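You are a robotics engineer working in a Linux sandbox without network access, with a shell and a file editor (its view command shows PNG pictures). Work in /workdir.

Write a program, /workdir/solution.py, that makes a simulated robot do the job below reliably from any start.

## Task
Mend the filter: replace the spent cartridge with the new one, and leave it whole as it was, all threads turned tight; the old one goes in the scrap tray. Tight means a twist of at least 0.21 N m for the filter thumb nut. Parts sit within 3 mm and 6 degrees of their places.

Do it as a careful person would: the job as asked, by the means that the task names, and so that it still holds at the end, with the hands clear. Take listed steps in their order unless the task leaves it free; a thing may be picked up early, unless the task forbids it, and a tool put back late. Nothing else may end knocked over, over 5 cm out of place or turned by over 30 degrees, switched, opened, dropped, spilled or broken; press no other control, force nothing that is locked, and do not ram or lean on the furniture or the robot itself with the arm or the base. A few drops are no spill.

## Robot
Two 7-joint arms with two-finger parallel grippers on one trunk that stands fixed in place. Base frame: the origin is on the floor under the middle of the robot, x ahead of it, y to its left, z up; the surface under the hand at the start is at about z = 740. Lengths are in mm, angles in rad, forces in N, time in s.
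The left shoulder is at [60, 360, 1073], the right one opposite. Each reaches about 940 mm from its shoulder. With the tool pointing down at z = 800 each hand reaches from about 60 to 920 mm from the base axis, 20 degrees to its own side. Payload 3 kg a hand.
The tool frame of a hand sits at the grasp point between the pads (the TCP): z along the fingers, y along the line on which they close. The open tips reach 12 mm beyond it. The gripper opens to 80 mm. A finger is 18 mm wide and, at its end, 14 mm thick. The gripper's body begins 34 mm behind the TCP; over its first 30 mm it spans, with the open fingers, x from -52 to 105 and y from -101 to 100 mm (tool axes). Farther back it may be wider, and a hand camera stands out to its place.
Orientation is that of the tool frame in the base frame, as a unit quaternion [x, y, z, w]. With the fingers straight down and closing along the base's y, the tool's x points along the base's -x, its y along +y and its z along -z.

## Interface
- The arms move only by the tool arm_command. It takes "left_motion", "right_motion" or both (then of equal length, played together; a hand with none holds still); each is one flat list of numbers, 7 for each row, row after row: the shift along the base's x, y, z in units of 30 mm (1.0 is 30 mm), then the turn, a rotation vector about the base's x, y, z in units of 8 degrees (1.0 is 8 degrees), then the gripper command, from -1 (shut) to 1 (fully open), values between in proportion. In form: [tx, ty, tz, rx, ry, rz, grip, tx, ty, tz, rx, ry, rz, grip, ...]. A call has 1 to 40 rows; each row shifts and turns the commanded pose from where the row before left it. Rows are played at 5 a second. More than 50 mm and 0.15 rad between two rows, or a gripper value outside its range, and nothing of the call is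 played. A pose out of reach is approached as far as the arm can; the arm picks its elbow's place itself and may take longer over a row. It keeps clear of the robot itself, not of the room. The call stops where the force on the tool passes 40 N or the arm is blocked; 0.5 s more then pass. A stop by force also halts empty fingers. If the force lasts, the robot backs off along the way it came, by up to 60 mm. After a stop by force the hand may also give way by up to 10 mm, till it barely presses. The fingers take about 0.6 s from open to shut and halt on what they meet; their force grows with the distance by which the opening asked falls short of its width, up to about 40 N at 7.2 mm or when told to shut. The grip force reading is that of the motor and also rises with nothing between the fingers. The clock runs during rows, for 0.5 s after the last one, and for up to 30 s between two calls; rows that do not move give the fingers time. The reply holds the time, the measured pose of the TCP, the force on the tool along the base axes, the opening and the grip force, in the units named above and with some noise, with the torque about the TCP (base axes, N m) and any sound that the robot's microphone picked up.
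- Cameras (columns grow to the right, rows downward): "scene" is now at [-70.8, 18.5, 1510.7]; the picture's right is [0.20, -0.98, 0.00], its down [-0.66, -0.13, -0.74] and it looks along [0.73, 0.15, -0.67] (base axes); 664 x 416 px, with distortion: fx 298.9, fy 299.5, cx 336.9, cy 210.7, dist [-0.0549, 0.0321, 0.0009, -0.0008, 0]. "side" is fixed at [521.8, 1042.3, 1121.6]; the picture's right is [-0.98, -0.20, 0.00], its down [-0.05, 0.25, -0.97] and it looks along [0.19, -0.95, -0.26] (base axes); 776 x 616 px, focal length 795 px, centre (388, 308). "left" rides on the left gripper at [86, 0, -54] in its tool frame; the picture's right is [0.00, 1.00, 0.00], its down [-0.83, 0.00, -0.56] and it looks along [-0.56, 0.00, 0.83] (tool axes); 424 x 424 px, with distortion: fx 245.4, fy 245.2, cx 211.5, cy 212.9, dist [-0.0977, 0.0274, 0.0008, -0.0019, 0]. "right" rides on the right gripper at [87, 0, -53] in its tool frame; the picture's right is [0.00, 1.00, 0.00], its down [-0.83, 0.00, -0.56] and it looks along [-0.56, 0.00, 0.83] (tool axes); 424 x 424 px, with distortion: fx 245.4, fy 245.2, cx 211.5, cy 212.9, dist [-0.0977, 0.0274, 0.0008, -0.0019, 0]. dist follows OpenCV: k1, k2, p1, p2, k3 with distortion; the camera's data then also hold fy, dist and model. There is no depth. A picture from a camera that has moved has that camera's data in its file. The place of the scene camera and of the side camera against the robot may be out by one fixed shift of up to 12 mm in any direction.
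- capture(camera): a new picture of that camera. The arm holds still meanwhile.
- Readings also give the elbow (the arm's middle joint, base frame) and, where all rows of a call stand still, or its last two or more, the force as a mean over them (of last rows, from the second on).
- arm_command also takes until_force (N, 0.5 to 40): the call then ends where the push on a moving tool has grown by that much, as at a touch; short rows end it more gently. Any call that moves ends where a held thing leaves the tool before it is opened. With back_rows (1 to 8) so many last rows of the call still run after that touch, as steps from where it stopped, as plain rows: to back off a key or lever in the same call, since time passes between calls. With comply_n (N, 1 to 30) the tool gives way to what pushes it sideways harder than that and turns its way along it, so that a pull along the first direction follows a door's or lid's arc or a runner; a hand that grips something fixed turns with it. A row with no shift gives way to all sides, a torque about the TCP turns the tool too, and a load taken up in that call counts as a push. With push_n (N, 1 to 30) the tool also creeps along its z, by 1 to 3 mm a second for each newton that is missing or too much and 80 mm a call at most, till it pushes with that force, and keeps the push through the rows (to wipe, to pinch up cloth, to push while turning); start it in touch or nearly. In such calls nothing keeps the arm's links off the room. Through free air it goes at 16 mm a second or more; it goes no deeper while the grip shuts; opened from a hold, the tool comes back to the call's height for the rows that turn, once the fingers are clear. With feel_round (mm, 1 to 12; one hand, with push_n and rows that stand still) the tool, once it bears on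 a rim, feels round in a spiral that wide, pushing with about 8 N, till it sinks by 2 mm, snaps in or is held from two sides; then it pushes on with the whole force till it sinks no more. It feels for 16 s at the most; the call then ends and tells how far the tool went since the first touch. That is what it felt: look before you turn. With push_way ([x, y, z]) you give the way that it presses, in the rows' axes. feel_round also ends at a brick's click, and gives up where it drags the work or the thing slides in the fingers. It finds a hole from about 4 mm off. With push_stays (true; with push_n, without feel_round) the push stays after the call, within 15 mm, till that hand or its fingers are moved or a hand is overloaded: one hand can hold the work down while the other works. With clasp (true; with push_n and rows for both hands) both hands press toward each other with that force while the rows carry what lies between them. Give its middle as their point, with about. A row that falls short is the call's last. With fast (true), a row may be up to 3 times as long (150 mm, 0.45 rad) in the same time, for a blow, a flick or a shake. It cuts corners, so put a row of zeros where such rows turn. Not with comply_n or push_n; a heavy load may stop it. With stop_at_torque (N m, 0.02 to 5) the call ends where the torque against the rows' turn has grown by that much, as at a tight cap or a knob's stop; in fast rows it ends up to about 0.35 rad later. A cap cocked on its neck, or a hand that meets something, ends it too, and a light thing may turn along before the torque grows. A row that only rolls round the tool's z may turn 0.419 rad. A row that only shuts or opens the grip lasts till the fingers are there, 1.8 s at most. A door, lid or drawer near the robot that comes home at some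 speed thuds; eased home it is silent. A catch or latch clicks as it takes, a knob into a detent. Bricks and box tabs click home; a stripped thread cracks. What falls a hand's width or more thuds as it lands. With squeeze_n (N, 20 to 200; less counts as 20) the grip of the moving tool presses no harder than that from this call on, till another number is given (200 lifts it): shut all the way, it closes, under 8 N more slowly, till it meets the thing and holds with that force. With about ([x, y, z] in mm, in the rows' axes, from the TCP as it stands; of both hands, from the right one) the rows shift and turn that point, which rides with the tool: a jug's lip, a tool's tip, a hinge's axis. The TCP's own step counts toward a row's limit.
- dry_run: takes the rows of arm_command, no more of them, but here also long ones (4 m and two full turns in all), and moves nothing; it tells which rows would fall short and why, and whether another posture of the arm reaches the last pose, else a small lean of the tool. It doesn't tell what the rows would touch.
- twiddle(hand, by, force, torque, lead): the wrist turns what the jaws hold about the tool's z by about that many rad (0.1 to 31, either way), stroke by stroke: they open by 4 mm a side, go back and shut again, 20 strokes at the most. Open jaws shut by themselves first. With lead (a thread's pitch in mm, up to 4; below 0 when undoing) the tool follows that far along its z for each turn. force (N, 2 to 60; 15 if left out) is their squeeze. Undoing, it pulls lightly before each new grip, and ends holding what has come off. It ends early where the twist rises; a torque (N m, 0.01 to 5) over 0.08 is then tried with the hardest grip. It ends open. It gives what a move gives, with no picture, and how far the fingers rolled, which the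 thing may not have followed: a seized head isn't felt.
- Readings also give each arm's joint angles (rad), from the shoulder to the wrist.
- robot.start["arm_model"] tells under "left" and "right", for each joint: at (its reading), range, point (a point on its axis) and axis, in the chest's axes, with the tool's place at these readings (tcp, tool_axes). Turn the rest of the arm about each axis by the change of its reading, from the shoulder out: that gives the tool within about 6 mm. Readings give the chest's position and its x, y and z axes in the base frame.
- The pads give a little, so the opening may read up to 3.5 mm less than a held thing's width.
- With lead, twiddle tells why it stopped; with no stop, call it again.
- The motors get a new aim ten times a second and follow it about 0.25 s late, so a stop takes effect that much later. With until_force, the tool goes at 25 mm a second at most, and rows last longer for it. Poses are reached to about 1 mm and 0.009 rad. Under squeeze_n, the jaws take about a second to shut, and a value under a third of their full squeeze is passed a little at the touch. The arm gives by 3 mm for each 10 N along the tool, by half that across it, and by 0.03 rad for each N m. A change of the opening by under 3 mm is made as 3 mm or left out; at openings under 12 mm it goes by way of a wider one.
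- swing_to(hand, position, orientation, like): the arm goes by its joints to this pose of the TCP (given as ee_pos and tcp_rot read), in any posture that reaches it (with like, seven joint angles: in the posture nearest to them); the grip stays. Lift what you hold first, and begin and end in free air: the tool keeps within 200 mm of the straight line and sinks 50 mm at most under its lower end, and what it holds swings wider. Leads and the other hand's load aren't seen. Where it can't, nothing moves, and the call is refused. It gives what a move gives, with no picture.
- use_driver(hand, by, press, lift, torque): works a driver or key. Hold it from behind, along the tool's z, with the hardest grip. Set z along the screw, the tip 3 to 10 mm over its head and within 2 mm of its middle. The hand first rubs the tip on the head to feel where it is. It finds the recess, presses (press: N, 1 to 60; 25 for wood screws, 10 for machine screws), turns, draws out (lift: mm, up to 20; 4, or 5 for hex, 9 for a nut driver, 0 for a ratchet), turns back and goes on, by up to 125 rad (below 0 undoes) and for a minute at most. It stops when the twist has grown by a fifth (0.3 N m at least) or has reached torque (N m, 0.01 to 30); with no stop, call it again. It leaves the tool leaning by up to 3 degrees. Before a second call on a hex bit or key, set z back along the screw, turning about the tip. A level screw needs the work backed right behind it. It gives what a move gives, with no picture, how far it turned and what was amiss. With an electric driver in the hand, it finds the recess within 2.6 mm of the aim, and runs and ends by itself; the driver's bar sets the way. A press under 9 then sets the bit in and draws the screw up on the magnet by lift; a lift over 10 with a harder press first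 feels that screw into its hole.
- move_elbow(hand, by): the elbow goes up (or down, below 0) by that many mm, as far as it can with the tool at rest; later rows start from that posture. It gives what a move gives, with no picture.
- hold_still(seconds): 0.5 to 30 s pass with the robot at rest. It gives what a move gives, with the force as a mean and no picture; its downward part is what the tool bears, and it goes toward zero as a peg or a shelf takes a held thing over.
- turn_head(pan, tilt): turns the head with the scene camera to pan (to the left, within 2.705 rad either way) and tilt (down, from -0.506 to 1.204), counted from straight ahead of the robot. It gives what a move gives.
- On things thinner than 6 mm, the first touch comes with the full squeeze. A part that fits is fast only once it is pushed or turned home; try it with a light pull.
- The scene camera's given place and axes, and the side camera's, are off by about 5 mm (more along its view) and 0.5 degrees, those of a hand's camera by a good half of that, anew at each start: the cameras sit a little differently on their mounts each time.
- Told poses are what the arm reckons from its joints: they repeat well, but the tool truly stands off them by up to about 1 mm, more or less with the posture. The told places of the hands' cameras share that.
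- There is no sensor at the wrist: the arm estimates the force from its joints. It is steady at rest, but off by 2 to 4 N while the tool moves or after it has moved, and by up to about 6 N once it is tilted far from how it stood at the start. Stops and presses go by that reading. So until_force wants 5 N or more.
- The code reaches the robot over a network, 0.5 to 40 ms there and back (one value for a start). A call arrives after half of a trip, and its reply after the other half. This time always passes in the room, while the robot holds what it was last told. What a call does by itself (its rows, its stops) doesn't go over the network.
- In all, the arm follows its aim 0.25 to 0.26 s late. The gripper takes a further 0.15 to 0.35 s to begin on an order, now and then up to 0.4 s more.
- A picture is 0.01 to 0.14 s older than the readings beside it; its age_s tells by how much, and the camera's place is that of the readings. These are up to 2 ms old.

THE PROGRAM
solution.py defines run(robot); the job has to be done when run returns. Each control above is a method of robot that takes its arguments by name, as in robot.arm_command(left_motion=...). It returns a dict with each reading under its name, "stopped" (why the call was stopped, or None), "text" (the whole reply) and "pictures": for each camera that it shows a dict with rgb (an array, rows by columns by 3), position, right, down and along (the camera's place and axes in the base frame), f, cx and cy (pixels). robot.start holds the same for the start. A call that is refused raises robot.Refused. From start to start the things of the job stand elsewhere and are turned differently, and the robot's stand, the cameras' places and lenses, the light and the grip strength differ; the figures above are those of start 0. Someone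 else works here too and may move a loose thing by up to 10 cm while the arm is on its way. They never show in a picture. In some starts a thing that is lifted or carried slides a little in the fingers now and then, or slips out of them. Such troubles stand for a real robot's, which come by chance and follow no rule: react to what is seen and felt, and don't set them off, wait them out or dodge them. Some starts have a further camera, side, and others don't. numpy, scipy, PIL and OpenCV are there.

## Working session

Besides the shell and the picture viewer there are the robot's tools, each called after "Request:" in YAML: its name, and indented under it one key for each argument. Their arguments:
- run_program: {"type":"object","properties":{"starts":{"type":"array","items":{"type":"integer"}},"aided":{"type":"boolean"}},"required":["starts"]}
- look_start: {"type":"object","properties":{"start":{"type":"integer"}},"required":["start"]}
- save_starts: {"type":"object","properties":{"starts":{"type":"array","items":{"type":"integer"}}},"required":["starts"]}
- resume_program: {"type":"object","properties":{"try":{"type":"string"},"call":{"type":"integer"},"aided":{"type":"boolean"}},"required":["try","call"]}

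Start 0 reads:
clock: 0.0
left_ee_pos: [478.0, 263.8, 1067.5]
left_tcp_rot: [0.0, 1.0, 0.0, 0.001]
left_ft_force: [0.0, 0.0, 0.0]
left_torque: [0.0, 0.0, 0.0]
left_gripper_width: 79.9
left_gripper_force: 0.0
left_joint angles: [0.086, -0.356, 0.134, 2.456, 0.054, 1.038, 0.183]
left_elbow: [25.0, 351.8, 1397.9]
right_ee_pos: [630.7, -137.1, 1113.3]
right_tcp_rot: [0.0, 1.0, 0.0, 0.0]
right_ft_force: [0.0, 0.0, 0.0]
right_torque: [0.0, 0.0, 0.0]
right_gripper_width: 79.9
right_gripper_force: 0.1
right_joint angles: [0.281, 0.173, 0.098, 1.738, -0.017, 1.232, 0.384]
right_elbow: [188.1, -314.8, 1370.2]
chest position: [0.1, 0.0, 1072.9]
chest axes: [[1.0, 0.0004, 0.0], [-0.0004, 1.0, 0.0], [0.0, 0.0, 1.0]]
head pan, tilt: [0.197, 0.737]
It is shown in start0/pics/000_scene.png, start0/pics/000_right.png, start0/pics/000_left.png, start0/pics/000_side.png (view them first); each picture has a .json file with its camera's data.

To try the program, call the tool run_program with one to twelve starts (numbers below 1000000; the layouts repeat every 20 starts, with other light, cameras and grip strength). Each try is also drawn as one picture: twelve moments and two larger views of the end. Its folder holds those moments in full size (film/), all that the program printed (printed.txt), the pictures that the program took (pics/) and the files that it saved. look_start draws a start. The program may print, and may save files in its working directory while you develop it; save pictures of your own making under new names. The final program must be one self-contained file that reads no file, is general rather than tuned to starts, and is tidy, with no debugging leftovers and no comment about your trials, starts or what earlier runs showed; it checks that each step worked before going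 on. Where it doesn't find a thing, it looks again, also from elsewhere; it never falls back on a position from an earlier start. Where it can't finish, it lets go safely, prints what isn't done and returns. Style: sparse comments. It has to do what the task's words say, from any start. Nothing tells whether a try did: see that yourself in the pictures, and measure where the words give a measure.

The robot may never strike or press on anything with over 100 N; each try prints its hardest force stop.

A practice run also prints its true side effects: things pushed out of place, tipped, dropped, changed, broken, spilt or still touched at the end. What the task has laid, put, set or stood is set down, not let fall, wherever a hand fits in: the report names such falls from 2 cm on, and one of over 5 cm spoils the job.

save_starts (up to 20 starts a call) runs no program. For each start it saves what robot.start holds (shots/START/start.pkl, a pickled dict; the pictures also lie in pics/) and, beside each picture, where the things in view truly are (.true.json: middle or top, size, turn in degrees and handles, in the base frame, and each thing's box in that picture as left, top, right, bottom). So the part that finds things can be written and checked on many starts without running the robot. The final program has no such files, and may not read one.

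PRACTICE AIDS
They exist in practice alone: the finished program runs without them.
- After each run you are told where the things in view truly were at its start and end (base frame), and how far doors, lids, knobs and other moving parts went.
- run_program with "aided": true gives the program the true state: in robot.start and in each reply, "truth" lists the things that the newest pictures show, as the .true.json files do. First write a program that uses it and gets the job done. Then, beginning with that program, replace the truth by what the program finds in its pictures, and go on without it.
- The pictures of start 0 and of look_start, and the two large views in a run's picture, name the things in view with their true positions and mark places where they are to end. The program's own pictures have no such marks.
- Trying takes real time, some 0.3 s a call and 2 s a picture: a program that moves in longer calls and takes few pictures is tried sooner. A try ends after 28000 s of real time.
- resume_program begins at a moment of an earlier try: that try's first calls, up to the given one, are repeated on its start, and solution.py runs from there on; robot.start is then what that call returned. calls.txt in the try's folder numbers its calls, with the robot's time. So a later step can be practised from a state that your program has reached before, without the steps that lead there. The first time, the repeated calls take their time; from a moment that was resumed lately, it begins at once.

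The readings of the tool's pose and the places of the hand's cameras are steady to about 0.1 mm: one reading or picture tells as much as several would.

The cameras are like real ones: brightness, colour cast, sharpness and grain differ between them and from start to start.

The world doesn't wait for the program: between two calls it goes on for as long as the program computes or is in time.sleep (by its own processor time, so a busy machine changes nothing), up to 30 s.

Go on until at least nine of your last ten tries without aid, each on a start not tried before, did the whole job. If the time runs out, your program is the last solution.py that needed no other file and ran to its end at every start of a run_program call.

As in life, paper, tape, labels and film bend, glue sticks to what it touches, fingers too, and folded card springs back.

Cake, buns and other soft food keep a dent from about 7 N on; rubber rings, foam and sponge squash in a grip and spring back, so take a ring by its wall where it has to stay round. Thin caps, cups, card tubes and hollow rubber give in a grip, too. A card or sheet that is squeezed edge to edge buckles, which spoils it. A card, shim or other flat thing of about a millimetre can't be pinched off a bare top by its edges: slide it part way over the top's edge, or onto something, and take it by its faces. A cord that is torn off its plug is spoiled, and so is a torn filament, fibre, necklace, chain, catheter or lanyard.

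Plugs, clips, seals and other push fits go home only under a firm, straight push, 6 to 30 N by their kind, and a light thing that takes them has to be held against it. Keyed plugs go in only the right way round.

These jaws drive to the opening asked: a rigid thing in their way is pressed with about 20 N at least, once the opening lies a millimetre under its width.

```bash
cd /workdir; ls -laR . | head -50; for f in start0/pics/*.json; do echo $f; cat $f; echo; done; nproc; python3 -c "import cv2, scipy, numpy; print(cv2.__version__, scipy.__version__, numpy.__version__)"
```

```text
.:
total 16
drwxr-xr-x  4 agent agent 4096 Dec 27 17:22 .
drwxr-xr-x 22 root  root  4096 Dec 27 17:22 ..
drwxr-xr-x  2 agent agent 4096 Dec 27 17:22 pics
drwxr-xr-x  3 agent agent 4096 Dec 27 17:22 start0

./pics:
total 8
drwxr-xr-x 2 agent agent 4096 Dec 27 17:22 .
drwxr-xr-x 4 agent agent 4096 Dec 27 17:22 ..

./start0:
total 12
drwxr-xr-x 3 agent agent 4096 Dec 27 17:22 .
drwxr-xr-x 4 agent agent 4096 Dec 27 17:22 ..
drwxr-xr-x 2 agent agent 4096 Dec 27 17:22 pics

./start0/pics:
total 1568
drwxr-xr-x 2 agent agent   4096 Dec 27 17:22 .
drwxr-xr-x 3 agent agent   4096 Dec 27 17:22 ..
-rw-r--r-- 1 agent agent    271 Jan  1  1970 000_left.json
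-rw-r--r-- 1 agent agent 227230 Jan  1  1970 000_left.png
-rw-r--r-- 1 agent agent    274 Jan  1  1970 000_right.json
-rw-r--r-- 1 agent agent 223666 Jan  1  1970 000_right.png
-rw-r--r-- 1 agent agent    273 Jan  1  1970 000_scene.json
-rw-r--r-- 1 agent agent 409289 Jan  1  1970 000_scene.png
-rw-r--r-- 1 agent agent    196 Jan  1  1970 000_side.json
-rw-r--r-- 1 agent agent 713966 Jan  1  1970 000_side.png
start0/pics/000_left.json
{"position": [391.8, 263.6, 1121.3], "right": [-0.001, 1.0, 0.0001], "down": [0.8262, 0.0008, 0.5634], "along": [0.5634, 0.0007, -0.8262], "f": 245.4, "cx": 211.5, "cy": 212.9, "fy": 245.2, "dist": [-0.0977, 0.0274, 0.0008, -0.0019, 0], "model": "radial", "age_s": 0.025}
start0/pics/000_right.json
{"position": [543.2, -136.7, 1166.7], "right": [-0.0009, 1.0, -0.0003], "down": [0.8269, 0.0009, 0.5625], "along": [0.5625, 0.0003, -0.8269], "f": 245.4, "cx": 211.5, "cy": 212.9, "fy": 245.2, "dist": [-0.0977, 0.0274, 0.0008, -0.0019, 0], "model": "radial", "age_s": 0.047}
start0/pics/000_scene.json
{"position": [-70.8, 18.5, 1510.7], "right": [0.1957, -0.9807, 0.0], "down": [-0.6585, -0.1314, -0.741], "along": [0.7267, 0.1451, -0.6715], "f": 298.9, "cx": 336.9, "cy": 210.7, "fy": 299.5, "dist": [-0.0549, 0.0321, 0.0009, -0.0008, 0], "model": "radial", "age_s": 0.046}
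start0/pics/000_side.json
{"position": [521.8, 1042.3, 1121.6], "right": [-0.98, -0.1992, 0.0], "down": [-0.0517, 0.2546, -0.9657], "along": [0.1923, -0.9463, -0.2598], "f": 795.2, "cx": 388.0, "cy": 308.0, "age_s": 0.024}
2
4.12.0 1.16.1 2.3.5
```

View /workdir/start0/pics/000_scene.png

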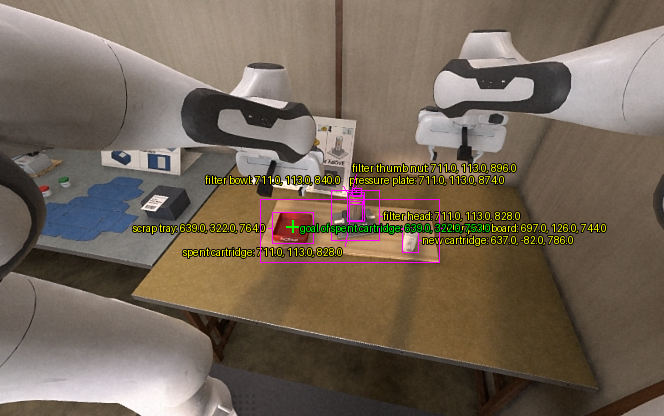

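View /workdir/start0/pics/000_right.png

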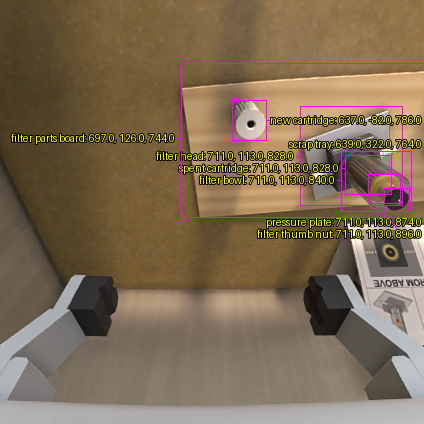

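View /workdir/start0/pics/000_left.png

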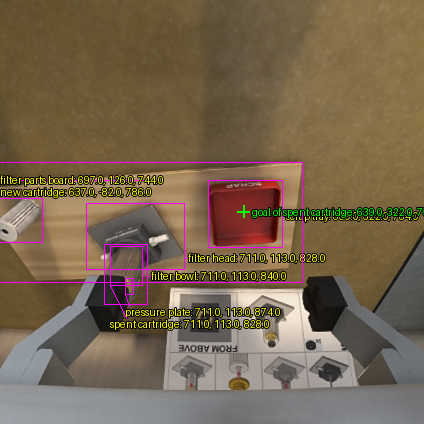

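View /workdir/start0/pics/000_side.png

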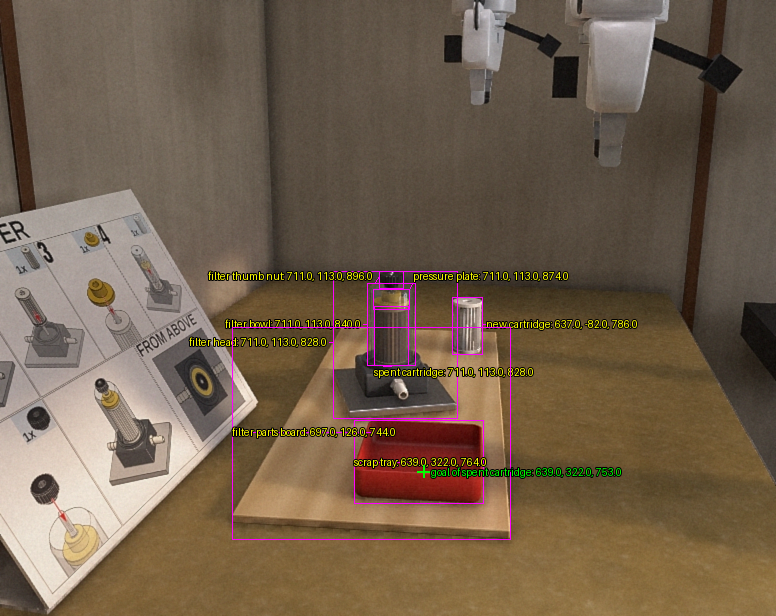

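Request:
save_starts:
  starts: [0,1,2,3,4,5,6,7,8,9,10,11,12,13,14,15,16,17,18,19]

```text
shots/0: start.pkl, pics/000_scene.true.json, pics/000_right.true.json, pics/000_left.true.json, pics/000_side.true.json
shots/1: start.pkl, pics/000_scene.true.json, pics/000_right.true.json, pics/000_left.true.json, pics/000_side.true.json
shots/2: start.pkl, pics/000_scene.true.json, pics/000_right.true.json, pics/000_left.true.json, pics/000_side.true.json
shots/3: start.pkl, pics/000_scene.true.json, pics/000_right.true.json, pics/000_left.true.json, pics/000_side.true.json
shots/4: start.pkl, pics/000_scene.true.json, pics/000_right.true.json, pics/000_left.true.json, pics/000_side.true.json
shots/5: start.pkl, pics/000_scene.true.json, pics/000_right.true.json, pics/000_left.true.json, pics/000_side.true.json
shots/6: start.pkl, pics/000_scene.true.json, pics/000_right.true.json, pics/000_left.true.json, pics/000_side.true.json
shots/7: start.pkl, pics/000_scene.true.json, pics/000_right.true.json, pics/000_left.true.json, pics/000_side.true.json
shots/8: start.pkl, pics/000_scene.true.json, pics/000_right.true.json, pics/000_left.true.json, pics/000_side.true.json
shots/9: start.pkl, pics/000_scene.true.json, pics/000_right.true.json, pics/000_left.true.json, pics/000_side.true.json
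shots/10: start.pkl, pics/000_scene.true.json, pics/000_right.true.json, pics/000_left.true.json, pics/000_side.true.json
shots/11: start.pkl, pics/000_scene.true.json, pics/000_right.true.json, pics/000_left.true.json, pics/000_side.true.json
shots/12: start.pkl, pics/000_scene.true.json, pics/000_right.true.json, pics/000_left.true.json, pics/000_side.true.json
shots/13: start.pkl, pics/000_scene.true.json, pics/000_right.true.json, pics/000_left.true.json, pics/000_side.true.json
shots/14: start.pkl, pics/000_scene.true.json, pics/000_right.true.json, pics/000_left.true.json, pics/000_side.true.json
shots/15: start.pkl, pics/000_scene.true.json, pics/000_right.true.json, pics/000_left.true.json, pics/000_side.true.json
shots/16: start.pkl, pics/000_scene.true.json, pics/000_right.true.json, pics/000_left.true.json, pics/000_side.true.json
shots/17: start.pkl, pics/000_scene.true.json, pics/000_right.true.json, pics/000_left.true.json, pics/000_side.true.json
shots/18: start.pkl, pics/000_scene.true.json, pics/000_right.true.json, pics/000_left.true.json, pics/000_side.true.json
shots/19: start.pkl, pics/000_scene.true.json, pics/000_right.true.json, pics/000_left.true.json, pics/000_side.true.json
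```

```bash
cd /workdir; ls shots/0 shots/0/pics; cat shots/0/pics/000_scene.true.json; echo; python3 -c "
import pickle
d=pickle.load(open('shots/0/start.pkl','rb'))
for k,v in d.items():
    if k=='pictures':
        for c,p in v.items(): print(c,{a:(b.shape if hasattr(b,'shape') else b) for a,b in p.items()})
    else: print(k,repr(v))
"
```

```text
shots/0:
pics
start.pkl

shots/0/pics:
000_left.json
000_left.png
000_left.true.json
000_right.json
000_right.png
000_right.true.json
000_scene.json
000_scene.png
000_scene.true.json
000_side.json
000_side.png
000_side.true.json
{"time_s": 0.0, "things": [{"name": "filter head", "centre": [711.0, 113.0, 828.0], "size": [150.0, 130.0, 157.0], "yaw": -67.0, "tilt": 0, "foot_top_z": [749.0, 906.0], "box": [331, 190, 379, 240]}, {"name": "new cartridge", "centre": [637.0, -82.0, 786.0], "size": [42.0, 42.0, 75.0], "yaw": -92.0, "tilt": 0, "foot_top_z": [749.0, 824.0], "box": [402, 228, 418, 252]}, {"name": "pressure plate", "centre": [711.0, 113.0, 874.0], "size": [44.0, 44.0, 16.0], "yaw": -67.0, "tilt": 0, "foot_top_z": [866.0, 882.0], "box": [349, 195, 363, 204]}, {"name": "filter bowl", "centre": [711.0, 113.0, 840.0], "size": [58.0, 58.0, 97.0], "yaw": -67.0, "tilt": 0, "foot_top_z": [791.0, 888.0], "box": [347, 192, 364, 221]}, {"name": "filter thumb nut", "centre": [711.0, 113.0, 896.0], "size": [29.0, 29.0, 16.0], "yaw": -67.0, "tilt": 0, "foot_top_z": [888.0, 904.0], "box": [352, 188, 361, 196]}, {"name": "spent cartridge", "centre": [711.0, 113.0, 828.0], "size": [42.0, 42.0, 75.0], "yaw": -67.0, "tilt": 0, "foot_top_z": [791.0, 866.0], "box": [349, 201, 362, 220]}, {"name": "scrap", "top": [639.0, 322.0, 753.0], "size": [114.0, 114.0], "yaw": -85.0}, {"name": "scrap tray", "centre": [639.0, 322.0, 764.0], "size":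 [120.0, 120.0, 30.0], "yaw": -85.0, "tilt": 0, "foot_top_z": [749.0, 779.0], "box": [272, 212, 313, 243]}, {"name": "filter parts board", "centre": [697.0, 126.0, 744.0], "size": [600.0, 250.0, 9.0], "yaw": -85.0, "tilt": 0, "foot_top_z": [740.0, 749.0], "box": [260, 199, 439, 262]}]}
stopped None
text 'clock: 0.0\nleft_ee_pos: [478.0, 263.8, 1067.5]\nleft_tcp_rot: [0.0, 1.0, 0.0, 0.001]\nleft_ft_force: [0.0, 0.0, 0.0]\nleft_torque: [0.0, 0.0, 0.0]\nleft_gripper_width: 79.9\nleft_gripper_force: 0.0\nleft_joint angles: [0.086, -0.356, 0.134, 2.456, 0.054, 1.038, 0.183]\nleft_elbow: [25.0, 351.8, 1397.9]\nright_ee_pos: [630.7, -137.1, 1113.3]\nright_tcp_rot: [0.0, 1.0, 0.0, 0.0]\nright_ft_force: [0.0, 0.0, 0.0]\nright_torque: [0.0, 0.0, 0.0]\nright_gripper_width: 79.9\nright_gripper_force: 0.1\nright_joint angles: [0.281, 0.173, 0.098, 1.738, -0.017, 1.232, 0.384]\nright_elbow: [188.1, -314.8, 1370.2]\nchest position: [0.1, 0.0, 1072.9]\nchest axes: [[1.0, 0.0004, 0.0], [-0.0004, 1.0, 0.0], [0.0, 0.0, 1.0]]\nhead pan, tilt: [0.197, 0.737]'
clock 0.0
left_ee_pos [478.0, 263.8, 1067.5]
left_tcp_rot [0.0, 1.0, 0.0, 0.001]
left_ft_force [0.0, 0.0, 0.0]
left_torque [0.0, 0.0, 0.0]
left_gripper_width 79.9
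left_gripper_force 0.0
left_joint angles [0.086, -0.356, 0.134, 2.456, 0.054, 1.038, 0.183]
left_elbow [25.0, 351.8, 1397.9]
right_ee_pos [630.7, -137.1, 1113.3]
right_tcp_rot [0.0, 1.0, 0.0, 0.0]
right_ft_force [0.0, 0.0, 0.0]
right_torque [0.0, 0.0, 0.0]
right_gripper_width 79.9
right_gripper_force 0.1
right_joint angles [0.281, 0.173, 0.098, 1.738, -0.017, 1.232, 0.384]
right_elbow [188.1, -314.8, 1370.2]
chest position [0.1, 0.0, 1072.9]
chest axes [[1.0, 0.0004, 0.0], [-0.0004, 1.0, 0.0], [0.0, 0.0, 1.0]]
head pan, tilt [0.197, 0.737]
scene {'position': (3,), 'right': (3,), 'down': (3,), 'along': (3,), 'f': 298.9, 'cx': 336.9, 'cy': 210.7, 'fy': 299.5, 'dist': (5,), 'model': 'radial', 'age_s': 0.046, 'rgb': (416, 664, 3)}
right {'position': (3,), 'right': (3,), 'down': (3,), 'along': (3,), 'f': 245.4, 'cx': 211.5, 'cy': 212.9, 'fy': 245.2, 'dist': (5,), 'model': 'radial', 'age_s': 0.047, 'rgb': (424, 424, 3)}
left {'position': (3,), 'right': (3,), 'down': (3,), 'along': (3,), 'f': 245.4, 'cx': 211.5, 'cy': 212.9, 'fy': 245.2, 'dist': (5,), 'model': 'radial', 'age_s': 0.025, 'rgb': (424, 424, 3)}
side {'position': (3,), 'right': (3,), 'down': (3,), 'along': (3,), 'f': 795.2, 'cx': 388.0, 'cy': 308.0, 'age_s': 0.024, 'rgb': (616, 776, 3)}
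arm_model {'left': {'at': [0.085, -0.35657, 0.13387, 2.4555, 0.05376, 1.03917, 0.18326], 'range': [[-2.86234, 2.86234], [-1.72788, 1.72788], [-2.86234, 2.86234], [0.10472, 3.03687], [-2.86234, 2.86234], [-0.57596, 3.12414], [-3.64774, 2.07694]], 'point': [[60.0, 360.0, 0.0], [60.0, 360.0, 0.0], [-49.9, 369.4, 296.1], [25.5, 351.9, 324.7], [391.4, 279.6, 201.4], [391.4, 279.6, 201.4], [478.0, 263.6, 94.5]], 'axis': [[0.0, 0.0, -1.0], [0.0848, 0.9964, 0.0], [0.3478, -0.0296, -0.9371], [0.2087, 0.9769, 0.0466], [-0.8481, 0.157, 0.5059], [0.1822, 0.9833, 0.0002], [-0.0011, 0.0, 1.0]], 'slides': [False, False, False, False, False, False, False], 'tcp': [478.1, 263.6, -5.5], 'tool_axes': [[-1.0, -0.0001, -0.0011], [-0.0001, 1.0, 0.0], [0.0011, 0.0, -1.0]]}, 'right': {'at': [0.28117, 0.17191, 0.09809, 1.73887, -0.01798, 1.23185, 0.38362], 'range': [[-2.86234, 2.86234], [-1.72788, 1.72788], [-2.86234, 2.86234], [0.10472, 3.03687], [-2.86234, 2.86234], [-0.57596, 3.12414], [-3.64774, 2.07694]], 'point': [[60.0, -360.0, 0.0], [60.0, -360.0, 0.0], [112.0, -345.0, 311.3], [187.4, -314.8, 297.3], [549.2, -170.3, 247.3], [549.2, -170.3, 247.3], [630.8, -137.3, 140.3]], 'axis': [[0.0, 0.0, 1.0], [-0.2775, 0.9607, 0.0], [0.1644, 0.0475, 0.9852], [-0.3689, 0.9293, 0.0168], [0.8744, 0.3531, -0.3327], [-0.3745, 0.9272, -0.0002], [-0.0002, -0.0003, -1.0]], 'slides': [False, False, False, False, False, False, False], 'tcp': [630.7, -137.4, 40.3], 'tool_axes': [[-1.0, -0.0002, 0.0002], [-0.0002, 1.0, -0.0003], [-0.0002, -0.0003, -1.0]]}}
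```

```bash
cd /workdir; python3 -c "
import pickle,json
for s in range(20):
    d=pickle.load(open(f'shots/{s}/start.pkl','rb'))
    print('==',s,list(d['pictures']),d['left_ee_pos'],d['right_ee_pos'],d['chest position'],d['head pan, tilt'], d['chest axes'][0], d['left_tcp_rot'])
    T={}
    for c in d['pictures']:
        try:
            for t in json.load(open(f'shots/{s}/pics/000_{c}.true.json'))['things']:
                T[t['name']]=t
        except Exception as e: print(e)
    for n,t in sorted(T.items()):
        print('   ',n,t.get('centre',t.get('top')),t['size'],t['yaw'],t.get('foot_top_z'))
"
```

```text
== 0 ['scene', 'right', 'left', 'side'] [478.0, 263.8, 1067.5] [630.7, -137.1, 1113.3] [0.1, 0.0, 1072.9] [0.197, 0.737] [1.0, 0.0004, 0.0] [0.0, 1.0, 0.0, 0.001]
    filter bowl [711.0, 113.0, 840.0] [58.0, 58.0, 97.0] -67.0 [791.0, 888.0]
    filter head [711.0, 113.0, 828.0] [150.0, 130.0, 157.0] -67.0 [749.0, 906.0]
    filter parts board [697.0, 126.0, 744.0] [600.0, 250.0, 9.0] -85.0 [740.0, 749.0]
    filter thumb nut [711.0, 113.0, 896.0] [29.0, 29.0, 16.0] -67.0 [888.0, 904.0]
    new cartridge [637.0, -82.0, 786.0] [42.0, 42.0, 75.0] -92.0 [749.0, 824.0]
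    pressure plate [711.0, 113.0, 874.0] [44.0, 44.0, 16.0] -67.0 [866.0, 882.0]
    scrap [639.0, 322.0, 753.0] [114.0, 114.0] -85.0 None
    scrap tray [639.0, 322.0, 764.0] [120.0, 120.0, 30.0] -85.0 [749.0, 779.0]
    spent cartridge [711.0, 113.0, 828.0] [42.0, 42.0, 75.0] -67.0 [791.0, 866.0]
== 1 ['scene', 'right', 'left', 'side'] [453.3, 274.6, 1081.8] [487.8, -199.5, 1158.2] [0.0, 0.2, 1073.1] [0.038, 0.777] [1.0, 0.0004, 0.0] [-0.001, 1.0, 0.0, 0.0]
    filter bowl [663.0, 43.0, 840.0] [58.0, 58.0, 97.0] -88.0 [791.0, 888.0]
    filter head [663.0, 43.0, 828.0] [150.0, 130.0, 157.0] -88.0 [749.0, 906.0]
    filter thumb nut [663.0, 43.0, 896.0] [29.0, 29.0, 16.0] -88.0 [888.0, 904.0]
    new cartridge [543.0, -105.0, 786.0] [42.0, 42.0, 75.0] -67.0 [749.0, 824.0]
    pressure plate [663.0, 43.0, 874.0] [44.0, 44.0, 16.0] -88.0 [866.0, 882.0]
    scrap [614.0, 239.0, 753.0] [114.0, 114.0] -91.0 None
    scrap tray [614.0, 239.0, 764.0] [120.0, 120.0, 30.0] -91.0 [749.0, 779.0]
    spent cartridge [663.0, 43.0, 828.0] [42.0, 42.0, 75.0] -88.0 [791.0, 866.0]
== 2 ['scene', 'right', 'left', 'side'] [530.6, 266.6, 1089.9] [639.6, -260.8, 1079.2] [-0.0, 0.2, 1073.1] [0.148, 0.805] [1.0, 0.0004, 0.0] [-0.001, 1.0, -0.001, -0.003]
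    filter bowl [622.0, 20.0, 840.0] [58.0, 58.0, 97.0] -98.0 [791.0, 888.0]
    filter head [622.0, 20.0, 828.0] [150.0, 130.0, 157.0] -98.0 [749.0, 906.0]
    filter parts board [627.0, 30.0, 744.0] [600.0, 250.0, 9.0] -91.0 [740.0, 749.0]
    filter thumb nut [622.0, 20.0, 896.0] [29.0, 29.0, 16.0] -98.0 [888.0, 904.0]
    new cartridge [596.0, -178.0, 786.0] [42.0, 42.0, 75.0] -169.0 [749.0, 824.0]
    pressure plate [622.0, 20.0, 874.0] [44.0, 44.0, 16.0] -98.0 [866.0, 882.0]
    scrap [590.0, 231.0, 753.0] [114.0, 114.0] -91.0 None
    scrap tray [590.0, 231.0, 764.0] [120.0, 120.0, 30.0] -91.0 [749.0, 779.0]
    spent cartridge [622.0, 20.0, 828.0] [42.0, 42.0, 75.0] -98.0 [791.0, 866.0]
== 3 ['scene', 'right', 'left', 'side'] [495.6, 250.8, 1104.2] [552.4, -177.7, 1061.2] [-0.0, -0.1, 1073.0] [0.089, 0.778] [1.0, 0.0004, 0.0] [0.0, 1.0, 0.0, 0.002]
    filter bowl [638.0, 53.0, 840.0] [58.0, 58.0, 97.0] -97.0 [791.0, 888.0]
    filter head [638.0, 53.0, 828.0] [150.0, 130.0, 157.0] -97.0 [749.0, 906.0]
    filter parts board [675.0, 43.0, 744.0] [600.0, 250.0, 9.0] -93.0 [740.0, 749.0]
    filter thumb nut [638.0, 53.0, 896.0] [29.0, 29.0, 16.0] -97.0 [888.0, 904.0]
    new cartridge [558.0, -112.0, 786.0] [42.0, 42.0, 75.0] -78.0 [749.0, 824.0]
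    pressure plate [638.0, 53.0, 874.0] [44.0, 44.0, 16.0] -97.0 [866.0, 882.0]
    scrap [644.0, 245.0, 753.0] [114.0, 114.0] -93.0 None
    scrap tray [644.0, 245.0, 764.0] [120.0, 120.0, 30.0] -93.0 [749.0, 779.0]
    spent cartridge [638.0, 53.0, 828.0] [42.0, 42.0, 75.0] -97.0 [791.0, 866.0]
== 4 ['scene', 'right', 'left', 'side'] [530.8, 363.2, 1076.8] [651.0, -118.8, 1077.1] [0.0, 0.0, 1073.1] [0.23, 0.763] [1.0, 0.0, 0.0] [0.001, 1.0, 0.0, 0.0]
    filter bowl [640.0, 125.0, 840.0] [58.0, 58.0, 97.0] -76.0 [791.0, 888.0]
    filter head [640.0, 125.0, 828.0] [150.0, 130.0, 157.0] -76.0 [749.0, 906.0]
    filter parts board [645.0, 94.0, 744.0] [600.0, 250.0, 9.0] -87.0 [740.0, 749.0]
    filter thumb nut [640.0, 125.0, 896.0] [29.0, 29.0, 16.0] -76.0 [888.0, 904.0]
    new cartridge [645.0, -73.0, 786.0] [42.0, 42.0, 75.0] 135.0 [749.0, 824.0]
    pressure plate [640.0, 125.0, 874.0] [44.0, 44.0, 16.0] -76.0 [866.0, 882.0]
    scrap [595.0, 292.0, 753.0] [114.0, 114.0] -87.0 None
    scrap tray [595.0, 292.0, 764.0] [120.0, 120.0, 30.0] -87.0 [749.0, 779.0]
    spent cartridge [640.0, 125.0, 828.0] [42.0, 42.0, 75.0] -76.0 [791.0, 866.0]
== 5 ['scene', 'right', 'left', 'side'] [501.4, 238.0, 1080.6] [548.1, -137.6, 1061.3] [-0.0, 0.0, 1073.1] [0.188, 0.744] [1.0, 0.0, 0.0] [0.001, 1.0, 0.0, 0.0]
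    filter bowl [727.0, 63.0, 840.0] [58.0, 58.0, 97.0] -74.0 [791.0, 888.0]
    filter head [727.0, 63.0, 828.0] [150.0, 130.0, 157.0] -74.0 [749.0, 906.0]
    filter parts board [730.0, 65.0, 744.0] [600.0, 250.0, 9.0] -86.0 [740.0, 749.0]
    filter thumb nut [727.0, 63.0, 896.0] [29.0, 29.0, 16.0] -74.0 [888.0, 904.0]
    new cartridge [632.0, -71.0, 786.0] [42.0, 42.0, 75.0] -85.0 [749.0, 824.0]
    pressure plate [727.0, 63.0, 874.0] [44.0, 44.0, 16.0] -74.0 [866.0, 882.0]
    scrap [675.0, 261.0, 753.0] [114.0, 114.0] -86.0 None
    scrap tray [675.0, 261.0, 764.0] [120.0, 120.0, 30.0] -86.0 [749.0, 779.0]
    spent cartridge [727.0, 63.0, 828.0] [42.0, 42.0, 75.0] -74.0 [791.0, 866.0]
== 6 ['scene', 'right', 'left', 'side'] [569.3, 218.9, 1132.9] [512.5, -258.9, 1154.5] [0.2, -0.0, 1073.2] [-0.017, 0.754] [1.0, 0.0004, 0.0] [0.0, 1.0, 0.0, -0.001]
    filter bowl [716.0, -9.0, 840.0] [58.0, 58.0, 97.0] -84.0 [791.0, 888.0]
    filter head [716.0, -9.0, 828.0] [150.0, 130.0, 157.0] -84.0 [749.0, 906.0]
    filter thumb nut [716.0, -9.0, 896.0] [29.0, 29.0, 16.0] -84.0 [888.0, 904.0]
    new cartridge [554.0, -253.0, 786.0] [42.0, 42.0, 75.0] 62.0 [749.0, 824.0]
    pressure plate [716.0, -9.0, 874.0] [44.0, 44.0, 16.0] -84.0 [866.0, 882.0]
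    scrap [643.0, 174.0, 753.0] [114.0, 114.0] -91.0 None
    scrap tray [643.0, 174.0, 764.0] [120.0, 120.0, 30.0] -91.0 [749.0, 779.0]
    spent cartridge [716.0, -9.0, 828.0] [42.0, 42.0, 75.0] -84.0 [791.0, 866.0]
== 7 ['scene', 'right', 'left', 'side'] [558.7, 238.1, 1098.6] [536.4, -251.5, 1124.3] [0.1, -0.2, 1072.9] [0.101, 0.803] [1.0, 0.0, 0.0] [0.0, 1.0, 0.0, 0.0]
    filter bowl [615.0, -1.0, 840.0] [58.0, 58.0, 97.0] -112.0 [791.0, 888.0]
    filter head [615.0, -1.0, 828.0] [150.0, 130.0, 157.0] -112.0 [749.0, 906.0]
    filter thumb nut [615.0, -1.0, 896.0] [29.0, 29.0, 16.0] -112.0 [888.0, 904.0]
    new cartridge [582.0, -140.0, 786.0] [42.0, 42.0, 75.0] 137.0 [749.0, 824.0]
    pressure plate [615.0, -1.0, 874.0] [44.0, 44.0, 16.0] -112.0 [866.0, 882.0]
    scrap [619.0, 174.0, 753.0] [114.0, 114.0] -96.0 None
    scrap tray [619.0, 174.0, 764.0] [120.0, 120.0, 30.0] -96.0 [749.0, 779.0]
    spent cartridge [615.0, -1.0, 828.0] [42.0, 42.0, 75.0] -112.0 [791.0, 866.0]
    water filter leaflet [913.0, 230.0, 873.0] [420.0, 193.0, 265.0] -91.0 [740.0, 1005.0]
== 8 ['scene', 'right', 'left', 'side'] [498.5, 218.0, 1153.6] [477.5, -216.1, 1081.9] [0.0, -0.0, 1073.0] [0.173, 0.789] [1.0, 0.0004, 0.0] [0.0, 1.0, 0.0, 0.0]
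    filter bowl [671.0, 48.0, 840.0] [58.0, 58.0, 97.0] -96.0 [791.0, 888.0]
    filter head [671.0, 48.0, 828.0] [150.0, 130.0, 157.0] -96.0 [749.0, 906.0]
    filter thumb nut [671.0, 48.0, 896.0] [29.0, 29.0, 16.0] -96.0 [888.0, 904.0]
    new cartridge [648.0, -155.0, 786.0] [42.0, 42.0, 75.0] 74.0 [749.0, 824.0]
    pressure plate [671.0, 48.0, 874.0] [44.0, 44.0, 16.0] -96.0 [866.0, 882.0]
    scrap [653.0, 232.0, 753.0] [114.0, 114.0] -93.0 None
    scrap tray [653.0, 232.0, 764.0] [120.0, 120.0, 30.0] -93.0 [749.0, 779.0]
    spent cartridge [671.0, 48.0, 828.0] [42.0, 42.0, 75.0] -96.0 [791.0, 866.0]
== 9 ['scene', 'right', 'left', 'side'] [571.9, 239.4, 1158.5] [607.9, -247.7, 1120.6] [-0.2, -0.1, 1073.1] [0.033, 0.819] [1.0, 0.0004, 0.0] [-0.001, 1.0, 0.0, 0.0]
    filter bowl [676.0, -33.0, 840.0] [58.0, 58.0, 97.0] -81.0 [791.0, 888.0]
    filter head [676.0, -33.0, 828.0] [150.0, 130.0, 157.0] -81.0 [749.0, 906.0]
    filter parts board [649.0, -35.0, 744.0] [600.0, 250.0, 9.0] -85.0 [740.0, 749.0]
    filter thumb nut [676.0, -33.0, 896.0] [29.0, 29.0, 16.0] -81.0 [888.0, 904.0]
    new cartridge [475.0, -125.0, 760.0] [42.0, 42.0, 75.0] 104.0 [731.0, 790.0]
    pressure plate [676.0, -33.0, 874.0] [44.0, 44.0, 16.0] -81.0 [866.0, 882.0]
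    scrap [591.0, 160.0, 753.0] [114.0, 114.0] -85.0 None
    scrap tray [591.0, 160.0, 764.0] [120.0, 120.0, 30.0] -85.0 [749.0, 779.0]
    spent cartridge [676.0, -33.0, 828.0] [42.0, 42.0, 75.0] -81.0 [791.0, 866.0]
== 10 ['scene', 'right', 'left', 'side'] [563.2, 361.8, 1151.1] [558.1, -142.1, 1147.5] [0.1, 0.0, 1073.0] [0.101, 0.775] [1.0, 0.0004, 0.0] [0.0, 1.0, 0.0, 0.0]
    filter bowl [674.0, 65.0, 840.0] [58.0, 58.0, 97.0] -76.0 [791.0, 888.0]
    filter head [674.0, 65.0, 828.0] [150.0, 130.0, 157.0] -76.0 [749.0, 906.0]
    filter thumb nut [674.0, 65.0, 896.0] [29.0, 29.0, 16.0] -76.0 [888.0, 904.0]
    new cartridge [585.0, -197.0, 786.0] [42.0, 42.0, 75.0] 78.0 [749.0, 824.0]
    pressure plate [674.0, 65.0, 874.0] [44.0, 44.0, 16.0] -76.0 [866.0, 882.0]
    scrap [664.0, 237.0, 753.0] [114.0, 114.0] -99.0 None
    scrap tray [664.0, 237.0, 764.0] [120.0, 120.0, 30.0] -99.0 [749.0, 779.0]
    spent cartridge [674.0, 65.0, 828.0] [42.0, 42.0, 75.0] -76.0 [791.0, 866.0]
== 11 ['scene', 'right', 'left', 'side'] [441.0, 289.1, 1089.1] [605.3, -213.2, 1150.6] [0.0, -0.1, 1073.1] [0.176, 0.738] [1.0, 0.0004, 0.0] [-0.001, 1.0, 0.0, 0.0]
    filter bowl [723.0, 80.0, 840.0] [58.0, 58.0, 97.0] -105.0 [791.0, 888.0]
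    filter head [723.0, 80.0, 828.0] [150.0, 130.0, 157.0] -105.0 [749.0, 906.0]
    filter thumb nut [723.0, 80.0, 896.0] [29.0, 29.0, 16.0] -105.0 [888.0, 904.0]
    new cartridge [701.0, -97.0, 786.0] [42.0, 42.0, 75.0] -58.0 [749.0, 824.0]
    pressure plate [723.0, 80.0, 874.0] [44.0, 44.0, 16.0] -105.0 [866.0, 882.0]
    scrap [700.0, 257.0, 753.0] [114.0, 114.0] -92.0 None
    scrap tray [700.0, 257.0, 764.0] [120.0, 120.0, 30.0] -92.0 [749.0, 779.0]
    spent cartridge [723.0, 80.0, 828.0] [42.0, 42.0, 75.0] -105.0 [791.0, 866.0]
== 12 ['scene', 'right', 'left', 'side'] [659.4, 204.6, 1161.2] [494.7, -268.2, 1121.2] [-0.0, 0.1, 1073.0] [-0.077, 0.778] [1.0, 0.0, 0.0] [0.0, 1.0, 0.0, 0.0]
    filter bowl [655.0, -69.0, 840.0] [58.0, 58.0, 97.0] -108.0 [791.0, 888.0]
    filter head [655.0, -69.0, 828.0] [150.0, 130.0, 157.0] -108.0 [749.0, 906.0]
    filter parts board [635.0, -85.0, 744.0] [600.0, 250.0, 9.0] -93.0 [740.0, 749.0]
    filter thumb nut [655.0, -69.0, 896.0] [29.0, 29.0, 16.0] -108.0 [888.0, 904.0]
    new cartridge [524.0, -135.0, 786.0] [42.0, 42.0, 75.0] 43.0 [749.0, 824.0]
    pressure plate [655.0, -69.0, 874.0] [44.0, 44.0, 16.0] -108.0 [866.0, 882.0]
    scrap [607.0, 117.0, 753.0] [114.0, 114.0] -93.0 None
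    scrap tray [607.0, 117.0, 764.0] [120.0, 120.0, 30.0] -93.0 [749.0, 779.0]
    spent cartridge [655.0, -69.0, 828.0] [42.0, 42.0, 75.0] -108.0 [791.0, 866.0]
    water filter leaflet [902.0, 154.0, 873.0] [420.0, 193.0, 265.0] -90.0 [740.0, 1005.0]
== 13 ['scene', 'right', 'left', 'side'] [534.0, 340.2, 1135.7] [618.6, -226.0, 1168.7] [-0.0, 0.1, 1072.9] [0.038, 0.731] [1.0, 0.0004, 0.0] [0.0, 1.0, 0.0, 0.0]
    filter bowl [755.0, 90.0, 840.0] [58.0, 58.0, 97.0] -96.0 [791.0, 888.0]
    filter head [755.0, 90.0, 828.0] [150.0, 130.0, 157.0] -96.0 [749.0, 906.0]
    filter thumb nut [755.0, 90.0, 896.0] [29.0, 29.0, 16.0] -96.0 [888.0, 904.0]
    new cartridge [706.0, -124.0, 786.0] [42.0, 42.0, 75.0] -141.0 [749.0, 824.0]
    pressure plate [755.0, 90.0, 874.0] [44.0, 44.0, 16.0] -96.0 [866.0, 882.0]
    scrap [708.0, 286.0, 753.0] [114.0, 114.0] -92.0 None
    scrap tray [708.0, 286.0, 764.0] [120.0, 120.0, 30.0] -92.0 [749.0, 779.0]
    spent cartridge [755.0, 90.0, 828.0] [42.0, 42.0, 75.0] -96.0 [791.0, 866.0]
== 14 ['scene', 'right', 'left', 'side'] [572.4, 293.6, 1106.4] [577.8, -303.5, 1069.1] [0.1, 0.2, 1073.1] [0.103, 0.81] [1.0, 0.0004, 0.0] [0.0, 1.0, 0.0, -0.001]
    filter bowl [606.0, -15.0, 840.0] [58.0, 58.0, 97.0] -82.0 [791.0, 888.0]
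    filter head [606.0, -15.0, 828.0] [150.0, 130.0, 157.0] -82.0 [749.0, 906.0]
    filter thumb nut [606.0, -15.0, 896.0] [29.0, 29.0, 16.0] -82.0 [888.0, 904.0]
    label [558.0, 635.0, 815.0] [60.0, 80.0, 0.0] -90.0 [815.0, 816.0]
    new cartridge [601.0, -238.0, 786.0] [42.0, 42.0, 75.0] -61.0 [749.0, 824.0]
    pressure plate [606.0, -15.0, 874.0] [44.0, 44.0, 16.0] -82.0 [866.0, 882.0]
    scrap [604.0, 203.0, 753.0] [114.0, 114.0] -90.0 None
    scrap tray [604.0, 203.0, 764.0] [120.0, 120.0, 30.0] -90.0 [749.0, 779.0]
    spent cartridge [606.0, -15.0, 828.0] [42.0, 42.0, 75.0] -82.0 [791.0, 866.0]
== 15 ['scene', 'right', 'left', 'side'] [544.2, 153.2, 1063.3] [546.0, -318.9, 1111.8] [-0.1, 0.0, 1073.0] [0.007, 0.771] [1.0, 0.0, 0.0] [0.0, 1.0, 0.0, 0.0]
    filter bowl [644.0, -29.0, 840.0] [58.0, 58.0, 97.0] -78.0 [791.0, 888.0]
    filter head [644.0, -29.0, 828.0] [150.0, 130.0, 157.0] -78.0 [749.0, 906.0]
    filter parts board [638.0, -48.0, 744.0] [600.0, 250.0, 9.0] -91.0 [740.0, 749.0]
    filter thumb nut [644.0, -29.0, 896.0] [29.0, 29.0, 16.0] -78.0 [888.0, 904.0]
    new cartridge [625.0, -210.0, 786.0] [42.0, 42.0, 75.0] -116.0 [749.0, 824.0]
    pressure plate [644.0, -29.0, 874.0] [44.0, 44.0, 16.0] -78.0 [866.0, 882.0]
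    scrap [602.0, 153.0, 753.0] [114.0, 114.0] -91.0 None
    scrap tray [602.0, 153.0, 764.0] [120.0, 120.0, 30.0] -91.0 [749.0, 779.0]
    spent cartridge [644.0, -29.0, 828.0] [42.0, 42.0, 75.0] -78.0 [791.0, 866.0]
    water filter leaflet [895.0, 203.0, 873.0] [420.0, 193.0, 265.0] -92.0 [740.0, 1005.0]
== 16 ['scene', 'right', 'left', 'side'] [583.3, 151.7, 1138.4] [535.9, -321.5, 1090.4] [0.1, -0.0, 1072.9] [-0.161, 0.784] [1.0, 0.0, 0.0] [0.0, 1.0, 0.0, 0.0]
    filter bowl [690.0, -85.0, 840.0] [58.0, 58.0, 97.0] -78.0 [791.0, 888.0]
    filter head [690.0, -85.0, 828.0] [150.0, 130.0, 157.0] -78.0 [749.0, 906.0]
    filter thumb nut [690.0, -85.0, 896.0] [29.0, 29.0, 16.0] -78.0 [888.0, 904.0]
    new cartridge [577.0, -273.0, 786.0] [42.0, 42.0, 75.0] -99.0 [749.0, 824.0]
    pressure plate [690.0, -85.0, 874.0] [44.0, 44.0, 16.0] -78.0 [866.0, 882.0]
    scrap [639.0, 140.0, 753.0] [114.0, 114.0] -87.0 None
    scrap tray [639.0, 140.0, 764.0] [120.0, 120.0, 30.0] -87.0 [749.0, 779.0]
    spent cartridge [690.0, -85.0, 828.0] [42.0, 42.0, 75.0] -78.0 [791.0, 866.0]
== 17 ['scene', 'right', 'left', 'side'] [472.0, 336.4, 1137.6] [406.5, -59.7, 1062.3] [0.1, 0.1, 1072.9] [0.206, 0.761] [1.0, 0.0, 0.0] [0.0, 1.0, 0.0, 0.0]
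    filter bowl [722.0, 124.0, 840.0] [58.0, 58.0, 97.0] -92.0 [791.0, 888.0]
    filter head [722.0, 124.0, 828.0] [150.0, 130.0, 157.0] -92.0 [749.0, 906.0]
    filter thumb nut [722.0, 124.0, 896.0] [29.0, 29.0, 16.0] -92.0 [888.0, 904.0]
    new cartridge [557.0, -37.0, 786.0] [42.0, 42.0, 75.0] 43.0 [749.0, 824.0]
    pressure plate [722.0, 124.0, 874.0] [44.0, 44.0, 16.0] -92.0 [866.0, 882.0]
    scrap [649.0, 311.0, 753.0] [114.0, 114.0] -93.0 None
    scrap tray [649.0, 311.0, 764.0] [120.0, 120.0, 30.0] -93.0 [749.0, 779.0]
    spent cartridge [722.0, 124.0, 828.0] [42.0, 42.0, 75.0] -92.0 [791.0, 866.0]
== 18 ['scene', 'right', 'left', 'side'] [508.8, 165.5, 1163.3] [526.2, -174.5, 1084.6] [0.1, -0.1, 1072.9] [-0.087, 0.798] [1.0, 0.0, 0.0] [0.0, 1.0, -0.001, 0.0]
    filter bowl [653.0, 4.0, 840.0] [58.0, 58.0, 97.0] -88.0 [791.0, 888.0]
    filter head [653.0, 4.0, 828.0] [150.0, 130.0, 157.0] -88.0 [749.0, 906.0]
    filter parts board [642.0, -18.0, 744.0] [600.0, 250.0, 9.0] -84.0 [740.0, 749.0]
    filter thumb nut [653.0, 4.0, 896.0] [29.0, 29.0, 16.0] -88.0 [888.0, 904.0]
    new cartridge [599.0, -251.0, 786.0] [42.0, 42.0, 75.0] 34.0 [749.0, 824.0]
    pressure plate [653.0, 4.0, 874.0] [44.0, 44.0, 16.0] -88.0 [866.0, 882.0]
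    scrap [581.0, 176.0, 753.0] [114.0, 114.0] -84.0 None
    scrap tray [581.0, 176.0, 764.0] [120.0, 120.0, 30.0] -84.0 [749.0, 779.0]
    spent cartridge [653.0, 4.0, 828.0] [42.0, 42.0, 75.0] -88.0 [791.0, 866.0]
== 19 ['scene', 'right', 'left', 'side'] [517.0, 241.4, 1153.3] [583.1, -151.2, 1150.4] [-0.1, -0.0, 1073.1] [0.021, 0.791] [1.0, 0.0004, 0.0] [0.0, 1.0, 0.0, 0.0]
    filter bowl [670.0, 65.0, 840.0] [58.0, 58.0, 97.0] -73.0 [791.0, 888.0]
    filter head [670.0, 65.0, 828.0] [150.0, 130.0, 157.0] -73.0 [749.0, 906.0]
    filter thumb nut [670.0, 65.0, 896.0] [29.0, 29.0, 16.0] -73.0 [888.0, 904.0]
    new cartridge [646.0, -103.0, 786.0] [42.0, 42.0, 75.0] 42.0 [749.0, 824.0]
    pressure plate [670.0, 65.0, 874.0] [44.0, 44.0, 16.0] -73.0 [866.0, 882.0]
    scrap [596.0, 236.0, 753.0] [114.0, 114.0] -86.0 None
    scrap tray [596.0, 236.0, 764.0] [120.0, 120.0, 30.0] -86.0 [749.0, 779.0]
    spent cartridge [670.0, 65.0, 828.0] [42.0, 42.0, 75.0] -73.0 [791.0, 866.0]
```

```bash
cd /workdir; mkdir -p v; python3 -c "
from PIL import Image
for part in range(2):
    W=Image.new('RGB',(664*3,416*4))
    for i in range(10):
        s=part*10+i
        W.paste(Image.open(f'shots/{s}/pics/000_scene.png'),((i%3)*664,(i//3)*416))
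    W.save(f'v/scenes{part}.png')
"
```

```text
(no output)
```

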